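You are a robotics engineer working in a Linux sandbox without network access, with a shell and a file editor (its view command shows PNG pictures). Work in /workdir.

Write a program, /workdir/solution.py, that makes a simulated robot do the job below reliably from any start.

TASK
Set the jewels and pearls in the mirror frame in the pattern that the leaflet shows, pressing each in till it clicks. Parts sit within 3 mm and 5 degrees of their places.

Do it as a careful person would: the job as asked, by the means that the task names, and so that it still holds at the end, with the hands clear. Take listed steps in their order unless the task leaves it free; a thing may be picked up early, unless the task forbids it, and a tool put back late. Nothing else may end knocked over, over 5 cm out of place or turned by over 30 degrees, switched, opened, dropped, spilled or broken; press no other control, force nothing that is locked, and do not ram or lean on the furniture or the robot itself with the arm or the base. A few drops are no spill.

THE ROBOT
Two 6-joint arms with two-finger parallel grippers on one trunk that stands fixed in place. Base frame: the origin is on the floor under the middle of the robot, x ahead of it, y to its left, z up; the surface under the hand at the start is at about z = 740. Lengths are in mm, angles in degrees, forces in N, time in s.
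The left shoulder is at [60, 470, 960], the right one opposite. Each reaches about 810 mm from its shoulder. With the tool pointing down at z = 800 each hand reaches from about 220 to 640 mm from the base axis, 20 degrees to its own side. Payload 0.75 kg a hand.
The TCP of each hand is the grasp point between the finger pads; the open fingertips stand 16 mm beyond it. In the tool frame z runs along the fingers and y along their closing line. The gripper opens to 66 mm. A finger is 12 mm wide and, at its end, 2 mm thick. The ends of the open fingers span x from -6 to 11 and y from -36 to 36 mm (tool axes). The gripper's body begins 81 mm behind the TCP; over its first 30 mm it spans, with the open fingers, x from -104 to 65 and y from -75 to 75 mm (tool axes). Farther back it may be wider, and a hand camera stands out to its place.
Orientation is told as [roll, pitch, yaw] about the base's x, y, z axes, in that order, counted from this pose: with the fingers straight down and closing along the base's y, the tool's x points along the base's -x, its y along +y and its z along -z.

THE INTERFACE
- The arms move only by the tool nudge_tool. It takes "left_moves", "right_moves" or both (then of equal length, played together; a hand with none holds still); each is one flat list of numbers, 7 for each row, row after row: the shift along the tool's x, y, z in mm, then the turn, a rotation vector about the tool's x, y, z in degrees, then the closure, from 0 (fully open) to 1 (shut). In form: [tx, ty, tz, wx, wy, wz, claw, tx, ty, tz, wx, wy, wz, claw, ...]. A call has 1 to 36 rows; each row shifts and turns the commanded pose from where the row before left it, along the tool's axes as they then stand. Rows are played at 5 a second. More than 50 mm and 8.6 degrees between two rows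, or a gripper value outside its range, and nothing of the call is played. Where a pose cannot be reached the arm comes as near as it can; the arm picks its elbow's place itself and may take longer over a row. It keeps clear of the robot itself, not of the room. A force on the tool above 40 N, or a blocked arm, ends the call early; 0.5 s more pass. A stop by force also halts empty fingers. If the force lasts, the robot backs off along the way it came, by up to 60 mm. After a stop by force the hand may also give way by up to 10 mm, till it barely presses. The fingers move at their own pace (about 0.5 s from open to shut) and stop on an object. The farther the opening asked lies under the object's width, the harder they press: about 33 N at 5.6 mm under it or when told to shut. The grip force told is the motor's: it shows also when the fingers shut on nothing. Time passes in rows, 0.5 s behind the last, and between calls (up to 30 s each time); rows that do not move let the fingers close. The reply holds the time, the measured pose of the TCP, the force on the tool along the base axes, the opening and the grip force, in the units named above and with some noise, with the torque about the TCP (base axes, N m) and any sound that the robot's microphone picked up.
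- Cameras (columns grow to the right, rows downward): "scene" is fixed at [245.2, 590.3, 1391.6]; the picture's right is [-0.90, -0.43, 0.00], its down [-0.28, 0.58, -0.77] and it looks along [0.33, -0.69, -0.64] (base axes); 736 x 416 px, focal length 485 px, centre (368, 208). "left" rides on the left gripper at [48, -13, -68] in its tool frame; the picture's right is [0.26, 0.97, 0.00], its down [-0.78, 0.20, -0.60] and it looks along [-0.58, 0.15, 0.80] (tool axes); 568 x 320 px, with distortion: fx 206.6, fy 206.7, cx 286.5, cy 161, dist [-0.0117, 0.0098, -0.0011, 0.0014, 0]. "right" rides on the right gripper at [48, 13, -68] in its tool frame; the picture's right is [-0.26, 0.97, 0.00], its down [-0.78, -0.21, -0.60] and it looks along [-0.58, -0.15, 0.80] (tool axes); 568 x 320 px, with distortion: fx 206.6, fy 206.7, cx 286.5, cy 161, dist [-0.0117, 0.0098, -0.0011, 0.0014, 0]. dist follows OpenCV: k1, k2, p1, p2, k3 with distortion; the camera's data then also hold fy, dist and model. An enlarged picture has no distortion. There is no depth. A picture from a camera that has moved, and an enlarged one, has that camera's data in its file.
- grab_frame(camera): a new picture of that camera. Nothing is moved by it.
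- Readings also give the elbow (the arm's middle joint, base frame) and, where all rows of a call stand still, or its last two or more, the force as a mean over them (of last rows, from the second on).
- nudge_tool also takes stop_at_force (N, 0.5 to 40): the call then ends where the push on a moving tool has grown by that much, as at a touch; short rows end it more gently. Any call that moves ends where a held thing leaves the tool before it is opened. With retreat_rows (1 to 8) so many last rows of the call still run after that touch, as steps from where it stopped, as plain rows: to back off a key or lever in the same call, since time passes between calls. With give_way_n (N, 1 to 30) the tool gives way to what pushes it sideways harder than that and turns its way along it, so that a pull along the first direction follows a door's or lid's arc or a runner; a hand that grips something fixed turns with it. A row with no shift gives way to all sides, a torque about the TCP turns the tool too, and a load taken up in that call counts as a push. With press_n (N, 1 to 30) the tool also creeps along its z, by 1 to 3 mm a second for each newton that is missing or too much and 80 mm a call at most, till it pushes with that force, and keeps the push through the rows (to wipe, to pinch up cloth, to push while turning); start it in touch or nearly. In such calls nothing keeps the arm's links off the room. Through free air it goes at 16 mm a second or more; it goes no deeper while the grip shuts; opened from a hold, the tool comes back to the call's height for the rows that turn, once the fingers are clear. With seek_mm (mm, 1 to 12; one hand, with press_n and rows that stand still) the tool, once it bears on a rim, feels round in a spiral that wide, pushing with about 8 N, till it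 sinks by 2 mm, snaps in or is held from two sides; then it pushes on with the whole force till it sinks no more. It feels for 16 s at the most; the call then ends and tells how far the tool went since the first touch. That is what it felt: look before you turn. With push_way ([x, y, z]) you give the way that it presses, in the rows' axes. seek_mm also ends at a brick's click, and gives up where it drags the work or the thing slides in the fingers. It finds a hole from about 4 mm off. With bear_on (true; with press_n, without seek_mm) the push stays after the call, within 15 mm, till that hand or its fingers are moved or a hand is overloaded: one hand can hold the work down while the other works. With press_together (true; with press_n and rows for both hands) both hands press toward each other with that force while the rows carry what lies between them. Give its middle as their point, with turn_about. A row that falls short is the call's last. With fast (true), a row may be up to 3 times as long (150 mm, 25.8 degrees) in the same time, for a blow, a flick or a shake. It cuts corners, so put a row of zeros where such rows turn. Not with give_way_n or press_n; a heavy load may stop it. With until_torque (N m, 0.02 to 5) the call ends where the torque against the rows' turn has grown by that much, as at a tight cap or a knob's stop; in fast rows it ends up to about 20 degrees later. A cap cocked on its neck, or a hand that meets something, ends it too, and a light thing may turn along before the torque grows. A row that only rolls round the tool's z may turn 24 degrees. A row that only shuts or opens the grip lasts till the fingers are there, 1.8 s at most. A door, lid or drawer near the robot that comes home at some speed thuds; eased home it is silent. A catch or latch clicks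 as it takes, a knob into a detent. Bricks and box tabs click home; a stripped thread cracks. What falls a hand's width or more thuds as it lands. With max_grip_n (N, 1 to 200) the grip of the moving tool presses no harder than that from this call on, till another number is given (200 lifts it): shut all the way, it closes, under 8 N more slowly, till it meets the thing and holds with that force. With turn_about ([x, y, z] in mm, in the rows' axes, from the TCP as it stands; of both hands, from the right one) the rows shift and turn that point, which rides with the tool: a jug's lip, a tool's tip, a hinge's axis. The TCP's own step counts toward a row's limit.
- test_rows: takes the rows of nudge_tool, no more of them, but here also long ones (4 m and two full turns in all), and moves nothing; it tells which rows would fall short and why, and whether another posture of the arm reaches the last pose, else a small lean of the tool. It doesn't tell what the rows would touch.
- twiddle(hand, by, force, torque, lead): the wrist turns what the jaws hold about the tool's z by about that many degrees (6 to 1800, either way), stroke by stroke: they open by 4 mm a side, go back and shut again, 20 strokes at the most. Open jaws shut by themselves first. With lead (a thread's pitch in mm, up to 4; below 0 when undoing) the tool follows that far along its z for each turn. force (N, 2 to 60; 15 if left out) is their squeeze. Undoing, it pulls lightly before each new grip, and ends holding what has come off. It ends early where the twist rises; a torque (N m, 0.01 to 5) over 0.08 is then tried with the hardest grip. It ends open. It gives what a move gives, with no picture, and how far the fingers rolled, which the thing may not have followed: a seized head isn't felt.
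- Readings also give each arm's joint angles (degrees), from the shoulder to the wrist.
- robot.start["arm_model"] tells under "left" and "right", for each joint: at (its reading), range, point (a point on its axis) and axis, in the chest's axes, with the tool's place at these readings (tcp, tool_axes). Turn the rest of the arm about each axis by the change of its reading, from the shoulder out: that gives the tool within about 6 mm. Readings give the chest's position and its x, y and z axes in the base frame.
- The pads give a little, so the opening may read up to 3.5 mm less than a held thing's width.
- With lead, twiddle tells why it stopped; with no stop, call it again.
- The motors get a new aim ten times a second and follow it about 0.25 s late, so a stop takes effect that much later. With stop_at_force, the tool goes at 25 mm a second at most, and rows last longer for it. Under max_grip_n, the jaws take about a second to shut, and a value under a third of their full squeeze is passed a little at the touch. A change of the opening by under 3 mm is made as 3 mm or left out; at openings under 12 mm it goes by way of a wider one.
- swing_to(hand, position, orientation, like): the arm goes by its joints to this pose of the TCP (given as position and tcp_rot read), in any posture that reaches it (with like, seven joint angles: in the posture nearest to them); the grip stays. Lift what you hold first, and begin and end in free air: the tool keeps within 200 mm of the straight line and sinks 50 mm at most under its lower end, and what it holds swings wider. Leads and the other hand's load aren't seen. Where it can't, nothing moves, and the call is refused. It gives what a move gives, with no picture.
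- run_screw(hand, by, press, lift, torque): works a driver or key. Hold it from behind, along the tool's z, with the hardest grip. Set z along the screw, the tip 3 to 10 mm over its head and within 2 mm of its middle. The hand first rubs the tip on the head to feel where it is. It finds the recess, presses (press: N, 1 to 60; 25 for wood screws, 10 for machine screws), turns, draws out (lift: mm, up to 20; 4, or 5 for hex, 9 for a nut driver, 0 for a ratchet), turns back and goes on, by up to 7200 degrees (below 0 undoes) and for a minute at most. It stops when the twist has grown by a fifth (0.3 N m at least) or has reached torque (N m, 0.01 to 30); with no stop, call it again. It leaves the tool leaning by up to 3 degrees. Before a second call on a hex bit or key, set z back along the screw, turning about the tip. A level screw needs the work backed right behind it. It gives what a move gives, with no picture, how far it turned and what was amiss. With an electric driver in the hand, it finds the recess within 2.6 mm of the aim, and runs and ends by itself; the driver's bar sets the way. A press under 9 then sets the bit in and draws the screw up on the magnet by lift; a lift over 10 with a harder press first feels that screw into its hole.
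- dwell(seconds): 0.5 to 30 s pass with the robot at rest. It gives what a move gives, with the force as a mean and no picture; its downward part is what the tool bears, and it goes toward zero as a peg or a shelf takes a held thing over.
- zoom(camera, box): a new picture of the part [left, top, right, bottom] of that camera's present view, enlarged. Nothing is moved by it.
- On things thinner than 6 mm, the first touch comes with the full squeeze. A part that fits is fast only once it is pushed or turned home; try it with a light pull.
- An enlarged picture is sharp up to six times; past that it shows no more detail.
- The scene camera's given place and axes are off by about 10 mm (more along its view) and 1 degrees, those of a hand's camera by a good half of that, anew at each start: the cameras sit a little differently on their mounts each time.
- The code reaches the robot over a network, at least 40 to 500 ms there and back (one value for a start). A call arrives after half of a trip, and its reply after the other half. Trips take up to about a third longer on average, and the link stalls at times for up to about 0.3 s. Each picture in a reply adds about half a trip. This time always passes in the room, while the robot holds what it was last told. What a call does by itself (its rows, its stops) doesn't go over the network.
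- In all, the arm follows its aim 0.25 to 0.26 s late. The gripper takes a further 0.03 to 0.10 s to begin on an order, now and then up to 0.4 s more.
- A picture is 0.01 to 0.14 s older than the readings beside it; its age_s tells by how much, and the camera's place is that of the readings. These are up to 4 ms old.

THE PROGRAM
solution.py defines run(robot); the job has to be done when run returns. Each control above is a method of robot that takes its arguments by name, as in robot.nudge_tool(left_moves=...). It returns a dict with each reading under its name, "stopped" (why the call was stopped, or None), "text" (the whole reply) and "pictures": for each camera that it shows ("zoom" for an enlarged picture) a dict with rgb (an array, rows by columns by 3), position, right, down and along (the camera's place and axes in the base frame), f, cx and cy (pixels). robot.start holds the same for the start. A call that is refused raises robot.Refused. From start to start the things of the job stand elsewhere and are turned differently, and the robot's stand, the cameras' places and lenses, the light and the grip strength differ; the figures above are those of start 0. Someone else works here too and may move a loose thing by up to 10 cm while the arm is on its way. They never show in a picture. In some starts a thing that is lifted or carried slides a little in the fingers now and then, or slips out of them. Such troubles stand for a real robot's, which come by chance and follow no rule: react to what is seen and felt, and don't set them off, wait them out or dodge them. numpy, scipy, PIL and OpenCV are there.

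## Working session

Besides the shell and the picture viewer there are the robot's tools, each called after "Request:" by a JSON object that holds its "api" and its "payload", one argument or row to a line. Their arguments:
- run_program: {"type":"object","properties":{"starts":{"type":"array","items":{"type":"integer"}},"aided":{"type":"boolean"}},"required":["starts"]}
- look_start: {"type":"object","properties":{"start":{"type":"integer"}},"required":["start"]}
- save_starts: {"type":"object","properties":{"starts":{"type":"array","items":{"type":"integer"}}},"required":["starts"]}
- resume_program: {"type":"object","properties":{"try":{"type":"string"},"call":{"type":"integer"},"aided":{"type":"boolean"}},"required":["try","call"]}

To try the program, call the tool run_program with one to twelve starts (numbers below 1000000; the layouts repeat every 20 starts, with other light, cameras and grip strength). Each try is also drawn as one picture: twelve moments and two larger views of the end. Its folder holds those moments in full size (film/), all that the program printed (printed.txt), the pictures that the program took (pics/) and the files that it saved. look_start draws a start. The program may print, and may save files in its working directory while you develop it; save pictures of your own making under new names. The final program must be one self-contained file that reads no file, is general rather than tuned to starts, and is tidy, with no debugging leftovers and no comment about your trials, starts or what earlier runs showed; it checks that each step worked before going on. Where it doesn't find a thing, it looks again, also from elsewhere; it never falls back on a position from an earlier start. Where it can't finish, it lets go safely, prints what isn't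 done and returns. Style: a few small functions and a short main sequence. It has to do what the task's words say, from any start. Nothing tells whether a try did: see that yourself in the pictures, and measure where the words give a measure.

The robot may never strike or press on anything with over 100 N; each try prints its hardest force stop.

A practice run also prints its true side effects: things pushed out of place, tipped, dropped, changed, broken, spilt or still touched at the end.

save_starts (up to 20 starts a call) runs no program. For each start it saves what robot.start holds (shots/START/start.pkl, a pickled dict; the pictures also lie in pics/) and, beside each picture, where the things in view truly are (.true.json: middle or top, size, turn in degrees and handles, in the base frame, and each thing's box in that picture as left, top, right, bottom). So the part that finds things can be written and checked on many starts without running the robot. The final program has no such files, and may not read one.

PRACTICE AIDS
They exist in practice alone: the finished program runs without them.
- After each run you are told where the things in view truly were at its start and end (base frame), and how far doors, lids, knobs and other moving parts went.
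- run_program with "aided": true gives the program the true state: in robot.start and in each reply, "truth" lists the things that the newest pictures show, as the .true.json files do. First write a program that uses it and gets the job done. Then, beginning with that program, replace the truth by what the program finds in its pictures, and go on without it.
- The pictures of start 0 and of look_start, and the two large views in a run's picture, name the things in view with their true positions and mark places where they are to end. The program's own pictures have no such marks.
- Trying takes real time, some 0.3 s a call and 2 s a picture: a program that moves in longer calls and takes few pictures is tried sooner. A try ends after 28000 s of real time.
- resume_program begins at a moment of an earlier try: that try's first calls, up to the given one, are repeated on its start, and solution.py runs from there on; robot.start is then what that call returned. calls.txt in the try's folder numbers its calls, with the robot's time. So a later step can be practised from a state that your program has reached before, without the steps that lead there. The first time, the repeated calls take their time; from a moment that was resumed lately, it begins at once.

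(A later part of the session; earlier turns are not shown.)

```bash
        """A picture of the whole view, or of the surroundings of a point, with the fingers masked."""
        true, size = self.true, np.array(self.camera["rgb"].shape[1::-1])
        middle, half = size / 2, size[1] / 2
        if centre is not None:
            middle = View(self.camera, true @ self.mount).project(centre)
            half = self.camera["f"] * radius / max(apply(inv(true @ self.mount), centre)[2], 30)
        view = View(zoom(self.robot, self.side, middle, half), true @ self.mount)
        view.tool = true
        for sign in (-1, 1):
            view.hide(apply(true, finger_shape(sign, self.width, range(0, 80, 6))))
            view.hide(apply(true, finger_shape(sign, self.width, range(46, 80, 6), 0.42)))
        return view

    def park(self, x=265, height=TABLE + 85):
        self.travel(tool_pose((x, self.sign * 330, height), -self.sign * 40, 0), height - 10)

    def calibrate(self):
        """Measures where the camera truly sits on the hand."""
        self.opening = 66.0
        for x, height in ((265, 80), (290, 75), (240, 100), (320, 120)):
            self.park(x, TABLE + height)
            view = self.look(apply(self.true, (2, 0, TIP[2])), 30)
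            view.free[:], view.T, view.eye = 1, self.mount, self.mount[:3, 3]
            mount = find_mount(view, self.width)
            if mount is not None and norm(mount[:3, 3] - self.mount[:3, 3]) < 20:
                self.mount = mount
                note("mount", mount[:3, 3])  #D
                return
        raise Stuck(f"the {self.side} camera doesn't make out its fingertips")


def zoom(robot, camera, middle, half):
    """An enlarged picture round a place (column, row), half high to each side."""
    size = np.array(robot.start["pictures"][camera]["rgb"].shape[1::-1])
    half = size / 2 * np.clip(2 * half / size[1], 1 / 6, 1)
    middle = np.clip(middle, half, size - half)
    box = np.round([*(middle - half), *(middle + half)]).astype(int).tolist()
    return robot.zoom(camera=camera, box=box)["pictures"]["zoom"]


# ---------------------------------------------------------------- the job

class Job:
    def __init__(self, robot):
        self.robot, self.belief = robot, Belief()
        self.arms = [Arm(robot, side, self.belief) for side in ("left", "right")]
        self.active = None
        self.pattern, self.loose, self.filled, self.snapped = {}, [], set(), set()
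        self.belief.x[2] = TABLE + RIM_HEIGHT + 7

    @property
    def ground(self):
        return self.belief.x[2] - RIM_HEIGHT

    @property
    def safe(self):
        return self.belief.x[2] + CARRY_HEIGHT

    def socket_pose(self, socket, frame=None):
        return (self.belief.frame if frame is None else frame) @ upright((*np.multiply(socket, PITCH), 0))

    def set_jewels(self):
        return [Jewel(self.pattern[s], shifted(self.socket_pose(s), -SEAT_DEPTH * UP)) for s in self.filled]

    def use(self, arm):
        """Gets the other arm out of the way."""
        if self.active not in (None, arm):
            self.active.park()
        self.active = arm

    # ---- looking

    def scene(self, centre=None, radius=None):
        view = View(self.robot.grab_frame(camera="scene")["pictures"]["scene"])
        if centre is None:
            return view
        return View(zoom(self.robot, "scene", view.project(centre), view.f * radius / norm(centre - view.eye)))

    def lookouts(self):
        """Wide views of the work: the scene camera's, then each hand's from some places high up."""
        self.use(None)
        yield self.scene()
        for (x, y, azimuth, tilt), arm in itertools.product(((430, 230, -15, 0), (470, 110, -25, 20)), self.arms):
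            self.use(arm)
            arm.travel(tool_pose((x, arm.sign * y, TABLE + 190), arm.sign * azimuth, tilt), self.safe)
            yield arm.look()

    def read_leaflet(self):
        for view in self.lookouts():
            for spot in colourful_spots(view):
                pattern = read_pattern(View(zoom(self.robot, self.active.side if self.active else "scene", spot, 65)))
                if pattern:
                    self.pattern = pattern
                    note("pattern", [pattern[s] for s in SOCKETS])  #D
                    return
        raise Stuck("the leaflet's pattern can't be read")

    def locate_frame(self):
        for view in self.lookouts():
            frame = find_frame(view, self.belief.x[2] - SEAT_DEPTH)
            if frame is not None:
                self.belief.place_frame(frame)
                return
        raise Stuck("the frame can't be found")

    def see_frame(self, arm, view, guess=None):
        """Fits the rims in a hand's view and learns from it: the frame as it lies by the hand, or None."""
        true, sensitivity, play = arm.predict()
        tip, frame, H = apply(true, TIP), self.belief.frame, np.zeros((6, 34))
        H[:3, :3], H[:, arm.slot] = np.eye(3), -sensitivity
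        H[:, 3] = np.r_[np.radians(np.cross(UP, tip - frame[:3, 3])), UP]
        seen_from = view.tool @ inv(true)
        for jewel in self.set_jewels():
            view.hide(apply(seen_from @ jewel.pose, SHAPES[jewel.kind] * [1.04, 1.04, 1] + SEAT_DEPTH / 3 * UP))
        if guess is None:
            found = fit_frame(view, seen_from @ frame, tip, 2 * (H @ self.belief.P @ H.T + play))
        else:
            found = fit_frame(view, guess, guess[:3, 3], spread(6, 6, 8, 3.5, 3.5, 3))
        surprise = difference(inv(seen_from) @ found.pose, frame, apply(inv(frame), tip))
        note("   frame", surprise, found.count, found.support, picture(view, found.pose))  #D
        if found.support < 0.27 or found.count < 40:
            return None
        pivot = tip if guess is None else guess[:3, 3]
        lever = np.eye(6)
        lever[:3, 3:] = np.radians(np.cross(np.eye(3), tip - pivot)).T
        self.belief.learn(H, surprise, play + lever @ inv(found.information + 1e-3 * np.eye(6)) @ lever.T)
        return arm.true @ inv(view.tool) @ found.pose

    def sight_frame(self, arm):
        """Finds the frame afresh with a hand's camera, from above and then from close by."""
        self.use(arm)
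        for attempt, (back, height) in enumerate(((60, 110), (30, 90), (90, 140), (60, 110))):
            if attempt == 3:
                self.locate_frame()
                self.use(arm)
            self.belief.doubt_frame(8, 3)
            self.visit(arm, back, height)
            view = arm.look()
            guess = find_frame(view, self.belief.x[2] - SEAT_DEPTH)
            if guess is None:
                continue
            quarters = round((self.belief.x[3] - heading(guess[:, 0])) / 90)
            if self.see_frame(arm, view, guess @ upright(SEAT_DEPTH * UP, 90 * quarters)) is not None:
                self.visit(arm, 40, 35)
                if self.see_frame(arm, arm.look()) is not None:
                    return
        raise Stuck("the hand's camera doesn't make out the frame")

    def visit(self, arm, back, height):
        """Takes the hand over the frame, on the line from its middle to the shoulder."""
        way = unit((self.belief.x[:3] - arm.shoulder) * [1, 1, 0])
        for tilt, more in sorted(itertools.product(TILTS, (0, 30, 60, 90)), key=lambda pair: pair[0] + pair[1]):
            T = tool_pose(self.belief.x[:3] - (back + more) * way + height * UP, heading(way), tilt)
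            if arm.strain(T) < 2:
                return arm.travel(T, self.safe)
        raise Stuck("the frame is out of reach")

    def see_jewel(self, arm, jewel, cov, yaws=(0,), view=None):
        """The jewel as the hand's camera finds it near the given pose, or None."""
        view = view or arm.look(apply(jewel.pose, 9 * UP), 20 + 2.5 * np.sqrt(cov[0, 0]))
        found = fit_jewel(view, jewel.kind, view.tool @ inv(arm.true) @ jewel.pose, cov, yaws)
        T = arm.true @ inv(view.tool) @ found.pose
        note("   jewel", T[:3, 3], difference(T, jewel.pose, (0, 0, 0)), found.support, "in hand", (inv(arm.true) @ T)[:3, 3], picture(view, None, [(jewel.kind, found.pose)]))  #D
        return Jewel(jewel.kind, T) if found.support > 0.24 else None

    def survey(self, kind=None):
        """Lists the loose jewels, looking from more places till those that are needed are seen."""
        needed = Counter(k for s, k in self.pattern.items() if s not in self.filled and kind in (None, k))
        self.loose = []
        for view in self.lookouts():
            seen = find_frame(view, self.belief.x[2] - SEAT_DEPTH) if self.active is None else None
            mend = self.belief.x[:3] - seen[:3, 3] if seen is not None else np.zeros(3)
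            for found, place in find_jewels(view, self.ground):
                T = upright(place + mend * [1, 1, 0], self.belief.x[3])
                beside = abs(apply(inv(self.belief.frame), T[:3, 3])[:2]).max() > HALF_FRAME
                if beside and all(norm(T[:3, 3] - j.pose[:3, 3]) > 28 for j in self.loose):
                    self.loose.append(Jewel(found, T))
            note("survey", [(j.kind, *j.pose[:2, 3].round().tolist()) for j in self.loose], picture(view, None))  #D
            if not needed - Counter(j.kind for j in self.loose):
                return

    # ---- planning

    def stances(self, arm, base, kind, opening, others):
        """For each tilt, the best way to pinch a jewel that stands at base, clear of the others."""
        radial, yaw = heading(base[:3, 3] - arm.shoulder), heading(base[:, 0])
        if kind == "purple":
            azimuths = radial + (yaw - radial) % 90 - np.array([0, 90])
        else:
            azimuths = radial + np.array([0, -15, 15, -30, 30, -45, 45])
        hand = np.vstack([finger_shape(s, opening, (0, 8, 16, 24)) for s in (-1, 1)]
                         + [[[66, y - arm.sign * 13, -55] for y in (-22, 0, 22)]])
        tops = np.array([j.pose[:3, 3] + 21 * UP for j in others if norm(j.pose[:2, 3] - base[:2, 3]) > 15]
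                        + [self.socket_pose(s)[:3, 3] - 3 * UP for s in SOCKETS])

        def rate(azimuth, tilt):
            T = pinch_pose(base, azimuth, tilt)
            offsets = apply(T, hand)[:, None] - tops
            room = np.maximum(norm(offsets[..., :2], axis=-1) - 13, offsets[..., 2]).min()
            strain = max(arm.strain(T), arm.strain(shifted(T, 45 * UP)))
            return Stance(strain + 0.06 * abs(azimuth - radial) + 3 * max(0, 4 - room), azimuth, tilt)

        return [min(rate(azimuth, tilt) for azimuth in azimuths) for tilt in TILTS]

    def carry_plan(self, arm, jewel, goal):
        """The cost and the two stances, of equal tilt, to take the jewel and to set it on the goal."""
        others = self.loose + self.set_jewels()
        pairs = zip(self.stances(arm, jewel.pose, jewel.kind, WIDE, others),
                    self.stances(arm, goal, jewel.kind, LOOSE, others))
        return min((a.cost + b.cost + a.tilt + a.tilt ** 2 / 30, a, b) for a, b in pairs)

    def next_move(self, kind):
        """The arm, jewel and socket to do next, from the cheapest pairing of all of this kind."""
        jewels = [j for j in self.loose if j.kind == kind]
        sockets = [s for s in SOCKETS if self.pattern[s] == kind and s not in self.filled]
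        costs = np.array([[[min(self.carry_plan(arm, j, self.socket_pose(s))[0], 500) for arm in self.arms]
                           for s in sockets] for j in jewels])
        moves = [(self.arms[costs[j, s].argmin()], jewels[j], sockets[s], costs[j, s].min())
                 for j, s in zip(*linear_sum_assignment(costs.min(2)))]
        return min(moves, key=lambda move: (move[3] >= 500, move[0] is not self.active, -move[3]))

    # ---- handling

    def take(self, arm, jewel, goal):
        """Picks the jewel up, to be set on the goal: its pose in the hand and the stance there, or None."""
        yaws = (0, 22, -22, 45) if jewel.kind == "purple" else (0, 10, -10) if jewel.kind in HUES else (0,)
        _, stance, _ = self.carry_plan(arm, jewel, goal)
        arm.opening = WIDE
        arm.travel(pinch_pose(jewel.pose, *stance[1:]), self.safe)
        jewel = self.see_jewel(arm, jewel, spread(6, 6, 2, 0.7, 0.7, 8), yaws)
        if jewel is None:
            return None
        cost, stance, setting = self.carry_plan(arm, jewel, goal)
        note("take", jewel.kind, cost, stance, setting)  #D
        if cost == np.inf:
            return None
        arm.settle(pinch_pose(jewel.pose, *stance[1:], GRIP_HEIGHT + 14), 4, tries=1)
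        for attempt in range(5):
            jewel = self.see_jewel(arm, jewel, spread(2, 2, 1.5, 0.7, 0.7, 2))
            if jewel is None:
                return None
            T = pinch_pose(jewel.pose, *stance[1:])
            miss = difference(T, arm.true, TIP)
            note("   miss", miss)  #D
            if norm(miss[:2]) < 1.6 + 0.3 * attempt and abs(miss[2]) < 0.9 + 0.2 * attempt:
                break
            arm.settle(shifted(T, 3.5 * UP), 1.2)
            arm.lower(apply(T, TIP)[2])
        arm.grip(0)
        if not arm.holding:
            return None
        jewel = self.see_jewel(arm, jewel, spread(1.5, 1.5, 1, 0.7, 0.7, 5), yaws[:3] if jewel.kind != "purple" else (0,)) or jewel
        return inv(arm.true) @ jewel.pose, setting

    def setting_pose(self, kind, held, goal, azimuth):
        """The tool's pose that stands the held jewel on the goal, with the tool near the azimuth."""
        spin = azimuth - heading((goal @ inv(held))[:, 1]) + 90
        spin = 90 * round(spin / 90) if kind == "purple" else spin
        return goal @ upright((0, 0, 0), spin) @ inv(held)

    def aim(self, arm, kind, held, socket, azimuth):
        """Brings the held jewel just over its socket; gives its pose in the hand, or None if it is lost."""
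        frame = self.belief.frame
        for attempt in range(7):
            T = self.setting_pose(kind, held, self.socket_pose(socket, frame), azimuth)
            arm.settle(shifted(T, (12 if attempt == 0 else 5) * UP), *((4, 1) if attempt == 0 else (0.8, 3)))
            if not arm.holding:
                return None
            view = arm.look(apply(arm.true @ held, 5 * UP), 36)
            jewel = self.see_jewel(arm, Jewel(kind, arm.true @ held), spread(1, 1, 1, 1, 1, 2), view=view)
            if jewel is not None:
                held = inv(arm.true) @ jewel.pose
            view = arm.look() if attempt == 0 else view
            view.hide(apply(view.tool @ held, SHAPES[kind] * 1.05))
            frame = self.see_frame(arm, view)
            if frame is None:
                view = arm.look()
                view.hide(apply(view.tool @ held, SHAPES[kind] * 1.05))
                self.belief.doubt_frame(3, 1)
                frame = self.see_frame(arm, view)
            if frame is None:
                self.sight_frame(arm)
                frame = self.belief.frame
                arm.travel(T, self.safe)
                continue
            miss = (inv(self.socket_pose(socket, frame)) @ arm.true @ held)
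            note("   foot", miss[:3, 3], np.degrees(miss[:2, 2]), heading(miss[:, 0]) % 90, "grip height", apply(inv(held), TIP))  #D
            if attempt and norm(miss[:2, 3]) < 0.7 + 0.1 * attempt and miss[2, 3] < 9:
                break
        return held

    def set_jewel(self, arm, jewel, socket):
        """Takes one jewel to its socket and presses it in; False if it got lost on the way."""
        self.use(arm)
        self.loose = [j for j in self.loose if j is not jewel]
        note("=====", arm.side, jewel.kind, jewel.pose[:2, 3], socket)  #D
        taken = self.take(arm, jewel, self.socket_pose(socket))
        if taken is None:
            return False
        held, stance = taken
        arm.travel(self.setting_pose(jewel.kind, held, self.socket_pose(socket), stance.azimuth), self.safe, 25)
        snapped = False
        for _ in range(2):
            held = self.aim(arm, jewel.kind, held, socket, stance.azimuth) if arm.holding else None
            if held is None:
                return False
            snapped = arm.press(14, 28)
            self.belief.doubt_frame(1.5, 0.6)
            note("   pressed", snapped, truth(self.robot, jewel.kind, arm))  #D
            if snapped:
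                break
        arm.grip(LOOSE)
        self.filled.add(socket)
        arm.rise(self.safe)
        if snapped or self.press_home(arm, socket, stance):
            self.snapped.add(socket)
        note("RESULT", socket, snapped, socket in self.snapped, truth(self.robot, jewel.kind, arm))  #D
        return True

    def press_home(self, arm, socket, stance):
        """Presses a jewel that sits in its socket with the shut fingertips; True on a snap."""
        top = SHAPES[self.pattern[socket]][:, 2].max()
        for _ in range(3):
            arm.opening = LOOSE
            arm.travel(pinch_pose(self.socket_pose(socket), *stance[1:], top), self.safe)
            arm.settle(pinch_pose(self.socket_pose(socket), *stance[1:], top + 8), 4, tries=1)
            frame = self.see_frame(arm, arm.look())
            T = pinch_pose(self.socket_pose(socket, frame), *stance[1:], top + 3)
            arm.opening = 0
            arm.settle(T, 1.2)
            snapped = arm.press(12, 30)
            note("   pressed home", snapped, picture(arm.look(arm.tip, 40), None))  #D
            self.belief.doubt_frame(1.5, 0.6)
            arm.rise(self.safe)
            if snapped:
                return True
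        return False

    def set_all(self, kind):
        wanted = {s for s in SOCKETS if self.pattern[s] == kind}
        for _ in range(len(wanted) + 5):
            if wanted <= self.filled:
                return
            if not any(j.kind == kind for j in self.loose):
                self.survey(kind)
            if not any(j.kind == kind for j in self.loose):
                return
            arm, jewel, socket, cost = self.next_move(kind)
            if cost >= 500:
                return
            if not self.set_jewel(arm, jewel, socket):
                arm.grip(WIDE)
                note("LOST", truth(self.robot, None, arm))  #D
                self.survey(kind)

    def nearest_arm(self, point):
        return min(self.arms, key=lambda arm: norm(point - arm.shoulder))

    def draw_frame_near(self):
        """Hooks the shut fingers into an empty socket and slides the frame to the work spot."""
        for _ in range(3):
            shift = np.r_[WORK_SPOT - self.belief.x[:2], 0]
            note("===== draw", shift, self.belief.x[:4])  #D
            if norm(shift) < 8:
                return
            hook = max((self.socket_pose(s) for s in SOCKETS if 0 in s), key=lambda T: T[:3, 3] @ shift)
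            arm = self.nearest_arm(hook[:3, 3])
            self.use(arm)
            stance = min(self.stances(arm, hook, "pearl", 0, self.loose), key=lambda s: s.cost + s.tilt)
            arm.opening = LOOSE
            socket = min(SOCKETS, key=lambda s: norm(self.socket_pose(s)[:3, 3] - hook[:3, 3]))
            arm.travel(pinch_pose(hook, *stance[1:]), self.safe)
            frame = self.see_frame(arm, arm.look())
            arm.opening = 0
            arm.settle(pinch_pose(shifted(self.socket_pose(socket, frame), 2 * unit(shift)), *stance[1:], 5), 2.5)
            arm.touch(12)
            start = arm.tip
            arm.shove(shift + 5 * unit(shift), dig=0.7)
            self.belief.x[:2] += (arm.tip - start - 5 * unit(shift))[:2]
            arm.opening = 0
            arm.rise(self.safe)
            arm.opening = LOOSE
            self.sight_frame(arm)

    def push_frame_back(self, home):
        """Pushes the frame to its first place, with both fingers on the edge that faces away from it."""
        for _ in range(2):
            shift = (home[:3, 3] - self.belief.x[:3]) * [1, 1, 0]
            note("===== back", shift, self.belief.x[:4])  #D
            if norm(shift) < 12:
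                return
            azimuth = self.belief.x[3] + 90 * round((heading(shift) - self.belief.x[3]) / 90)
            inward = turn(UP * azimuth)[:, 0]
            start = self.belief.x[:3] - (HALF_FRAME + 14) * inward - 6 * UP
            arm = self.active or self.nearest_arm(start)
            tilts = [t for t in TILTS[3:] if arm.strain(tool_pose(start + shift + 14 * inward, azimuth, t)) < 3]
            if not tilts:
                return
            self.use(arm)
            arm.opening = 66.0
            arm.travel(tool_pose(start, azimuth, tilts[0]), self.safe)
            arm.settle(tool_pose(start + 5 * UP, azimuth, tilts[0]), 4)
            arm.lower(start[2])
            note("   at edge", picture(arm.look(), self.belief.frame))  #D
            before = arm.tip
            arm.shove(shift + 9 * inward)
            self.belief.x[:2] += (arm.tip - before - 9 * inward)[:2]
            arm.play([(shifted(arm.command, -10 * inward), 10)])
            self.sight_frame(arm)


def run(robot):
    job = Job(robot)
    try:
        for arm in job.arms:
            arm.calibrate()
        job.read_leaflet()
        job.locate_frame()
        for arm in job.arms:
            job.sight_frame(arm)
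        home = job.belief.frame
        job.draw_frame_near()
        job.survey()
        for kind in STEPS:
            job.set_all(kind)
        job.push_frame_back(home)
    except Stuck as reason:
        print("Stopped:", reason)
    job.use(None)
    note("END", sorted(set(SOCKETS) - job.snapped), job.belief.x[:4], truth(robot, None, None), picture(job.scene(job.belief.x[:3], 150), None))  #D
E
cat > dev/dbg.py <<'E'


import pickle as _pk, traceback as _tb, sys as _sys
np.set_printoptions(precision=1, suppress=True, linewidth=250, legacy='1.25')
_OUT = open("out.txt", "w"); _LOG = []; _N = [0]; _T = [0.]; _LAST = [None]
def _fmt(x):
    if isinstance(x, Stance): return '(%.0f az%.0f t%d)' % x
    return '%.2f' % x if isinstance(x, (float, np.floating)) else str(x)
def note(*a): _OUT.write(" ".join(_fmt(x) for x in a) + "\n"); _OUT.flush()
def trace(arm, r):
    fr = _sys._getframe(2); tag = fr.f_code.co_name; _T[0] = r['time']
    extra = [l for l in r['text'].split('\n') if not l.startswith(('left_', 'right_', 'time', 'chest', 'left joints', 'right joints', 'stops so far'))]
    _LOG.append(dict(side=arm.side, cmd=arm.command, r={k: v for k, v in r.items() if k not in ('pictures', 'truth')}, tag=tag, true=arm.true))
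    note('.' + tag, arm.side[0], '%.0f' % r['time'], 'tip', arm.tip, 'lag', difference(arm.read, arm.command, TIP), 'F', np.array(r[arm.side + '_force']), 'w', arm.width, *extra)
def picture(v, F, jew=()):
    im = (v.raw * (0.7 + 0.3 * v.free[..., None])).astype(np.uint8)
    pts = [(u, (255, 0, 0)) for o in (-1, 1) for u in v.project(apply(F, RIMS[0] + o * RIMS[1]))] if F is not None else []
    for k, T in jew: pts += [(u, (0, 255, 0)) for u in v.project(outline(v, apply(T, SHAPES[k]))[0])]
    for u, c in pts:
        u = np.round(u).astype(int)
        if 0 <= u[0] < im.shape[1] and 0 <= u[1] < im.shape[0]: im[u[1], u[0]] = c
    _N[0] += 1; cv2.imwrite('d%03d.jpg' % _N[0], np.ascontiguousarray(im[..., ::-1]), [1, 92, cv2.IMWRITE_JPEG_SAMPLING_FACTOR, cv2.IMWRITE_JPEG_SAMPLING_FACTOR_444])
    return 'd%03d' % _N[0]
def truth(robot, kind, arm):
    if 'truth' not in robot.start: return ''
    if kind is None: r = robot.grab_frame(camera='scene')
    else: r = robot.grab_frame(camera=arm.side)
    T = r.get('truth') or []
    T = T['things'] if isinstance(T, dict) and 'things' in T else T
    if kind is not None: T = sorted([t for t in T if kind in t['name']], key=lambda t: norm(np.array(t['centre'][:2]) - arm.tip[:2]))[:1]
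    return [(t['name'].split()[1][:4], *[int(x) for x in t['centre']], int(t['yaw']), t.get('tilt')) for t in T]
_fj, _ff = fit_jewel, fit_frame
def _keep(fn, name):
    def wrapped(view, *a):
        out = fn(view, *a)
        _FITS.append(dict(name=name, n=_N[0] + 1, png=cv2.imencode('.png', view.raw)[1], f=view.f, centre=view.centre, T=view.T, free=np.packbits(view.free > .5), args=a, out=tuple(out), tool=getattr(view, 'tool', None)))
        return out
    return wrapped
_FITS = []
fit_jewel, fit_frame = _keep(_fj, 'jewel'), _keep(_ff, 'frame')
_run = run
def run(robot):
    try: _run(robot)
    except Exception: note(_tb.format_exc()); print('CRASH')
    finally:
        _pk.dump(_LOG, open('log.pkl', 'wb'))
        for k in range(0, len(_FITS), 20): _pk.dump(_FITS[k:k + 20], open('fits%02d.pkl' % (k // 20), 'wb'))
E
cat > dev/build.sh <<'E'
#!/bin/bash
cd /workdir
if [ "$1" = final ]; then cat dev/p1.py dev/p2.py | grep -v '#D$' > solution.py; else cat dev/p1.py dev/p2.py dev/dbg.py > solution.py; fi
python3 -m pyflakes solution.py 2>/dev/null; python3 -m py_compile solution.py; wc -l solution.py
E
chmod +x dev/build.sh; dev/build.sh
cat > dev/t7.py <<'E'
import sys,pickle,time,os;os.chdir('/workdir/tmp');sys.path.insert(0,'/workdir')
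from solution import *
import types
st=pickle.load(open('/workdir/shots/0/start.pkl','rb'));job=Job(types.SimpleNamespace(start=st));job.belief.x[:4]=495,0,763,0
job.pattern=dict(zip(SOCKETS,[dict(pu='purple',bl='blue',pe='pearl',pi='pink')[k] for k in 'pu bl pe bl pu pi pi pe pe bl bl pu pe pi pe pu'.split()]))
TR=dict(purple=[(485,215),(550,155),(615,215),(615,-295)],pearl=[(550,215),(550,275),(615,155),(615,275),(615,-235)],blue=[(485,155),(485,-235),(550,-235),(550,-175)],pink=[(485,275),(485,-295),(550,-295)])
job.loose=[Jewel(k,upright((*p,749))) for k in TR for p in TR[k]]
print([ (a.upper,a.fore,a.hand,a.lowest) for a in job.arms])
for kind in STEPS:
    while any(j.kind==kind for j in job.loose):
        t=time.time();arm,j,s,c=job.next_move(kind);t=time.time()-t;job.active=arm
        print(kind,arm.side,j.pose[:2,3],s,round(c),['(%.0f az%.0f t%d)'%x for x in job.carry_plan(arm,j,job.socket_pose(s))[1:]],round(t,1));job.loose=[x for x in job.loose if x is not j];job.filled.add(s)
E
python3 dev/t7.py; python3 dev/t5.py | head -19 | cut -c1-120
```

```text
1148 solution.py
[(305.8639403394916, 299.97148197787067, 199.7221319733995, 8.762783314036653), (305.9169985469916, 299.9763490677223, 199.73787823044475, 8.767421591877834)]
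purple left [550. 155.] (-2, -2) 51 ['(2 az0 t24)', '(5 az-90 t24)'] 0.2
purple left [615. 215.] (2, 2) 45 ['(1 az0 t22)', '(6 az0 t22)'] 0.1
purple left [485. 215.] (-2, 2) 4 ['(2 az0 t0)', '(3 az-90 t0)'] 0.1
purple right [ 615. -295.] (2, -2) 45 ['(1 az0 t22)', '(6 az0 t22)'] 0.0
pearl right [ 615. -235.] (2, -1) 50 ['(0 az23 t24)', '(7 az40 t24)'] 1.2
pearl left [615. 155.] (0, -2) 80 ['(2 az-60 t34)', '(6 az-52 t34)'] 0.7
pearl left [615. 275.] (2, 1) 50 ['(0 az-19 t24)', '(7 az-40 t24)'] 0.4
pearl left [550. 275.] (-2, 0) 2 ['(0 az-22 t2)', '(0 az-53 t2)'] 0.2
pearl left [550. 215.] (0, 2) 0 ['(0 az-27 t0)', '(0 az-42 t0)'] 0.0
pink left [485. 275.] (-1, 2) 0 ['(0 az-25 t0)', '(0 az-45 t0)'] 0.4
pink right [ 550. -295.] (2, 0) 83 ['(3 az-25 t34)', '(8 az42 t34)'] 0.2
pink right [ 485. -295.] (-1, -2) 0 ['(0 az22 t0)', '(0 az45 t0)'] 0.1
blue right [ 550. -235.] (-2, 1) 15 ['(0 az26 t10)', '(2 az55 t10)'] 0.8
blue right [ 550. -175.] (1, -2) 12 ['(0 az31 t8)', '(2 az39 t8)'] 0.4
blue right [ 485. -235.] (-2, -1) 0 ['(0 az29 t0)', '(0 az50 t0)'] 0.2
blue left [485. 155.] (1, 2) 12 ['(0 az-37 t8)', '(2 az-39 t8)'] 0.0
0 ok 13 maxerr 16 false [('pearl', 602.0, -12.0)]
1 ok 16 maxerr 10 false [('pearl', 310.0, -402.0), ('pearl', 368.0, 56.0), ('pearl', 588.0, 22.0)]
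2 ok 16 maxerr 12 false [('pearl', 386.0, 7.0), ('pearl', 542.0, -11.0)]
3 ok 16 maxerr 12 false []
4 ok 13 maxerr 16 false []
5 ok 15 maxerr 19 false [('pearl', 278.0, 96.0)]
6 ok 12 maxerr 14 false []
8 ok 16 maxerr 12 false [('pearl', 591.0, -38.0), ('pearl', 592.0, 1.0)]
9 ok 13 maxerr 19 false []
10 ok 16 maxerr 23 false [('pearl', 422.0, -397.0), ('pearl', 563.0, 9.0)]
11 ok 16 maxerr 12 false [('pearl', 519.0, -0.0)]
12 ok 16 maxerr 11 false []
13 ok 16 maxerr 17 false [('pearl', 363.0, -129.0)]
14 ok 12 maxerr 10 false [('pearl', 557.0, -38.0)]
15 ok 12 maxerr 24 false [('pearl', 594.0, -33.0), ('pearl', 637.0, -261.0), ('pink', 509.0, -318.0)]
16 ok 13 maxerr 13 false [('pearl', 555.0, -20.0)]
17 ok 15 maxerr 14 false []
18 ok 13 maxerr 15 false []
19 ok 15 maxerr 19 false [('pearl', 341.0, -31.0)]
```

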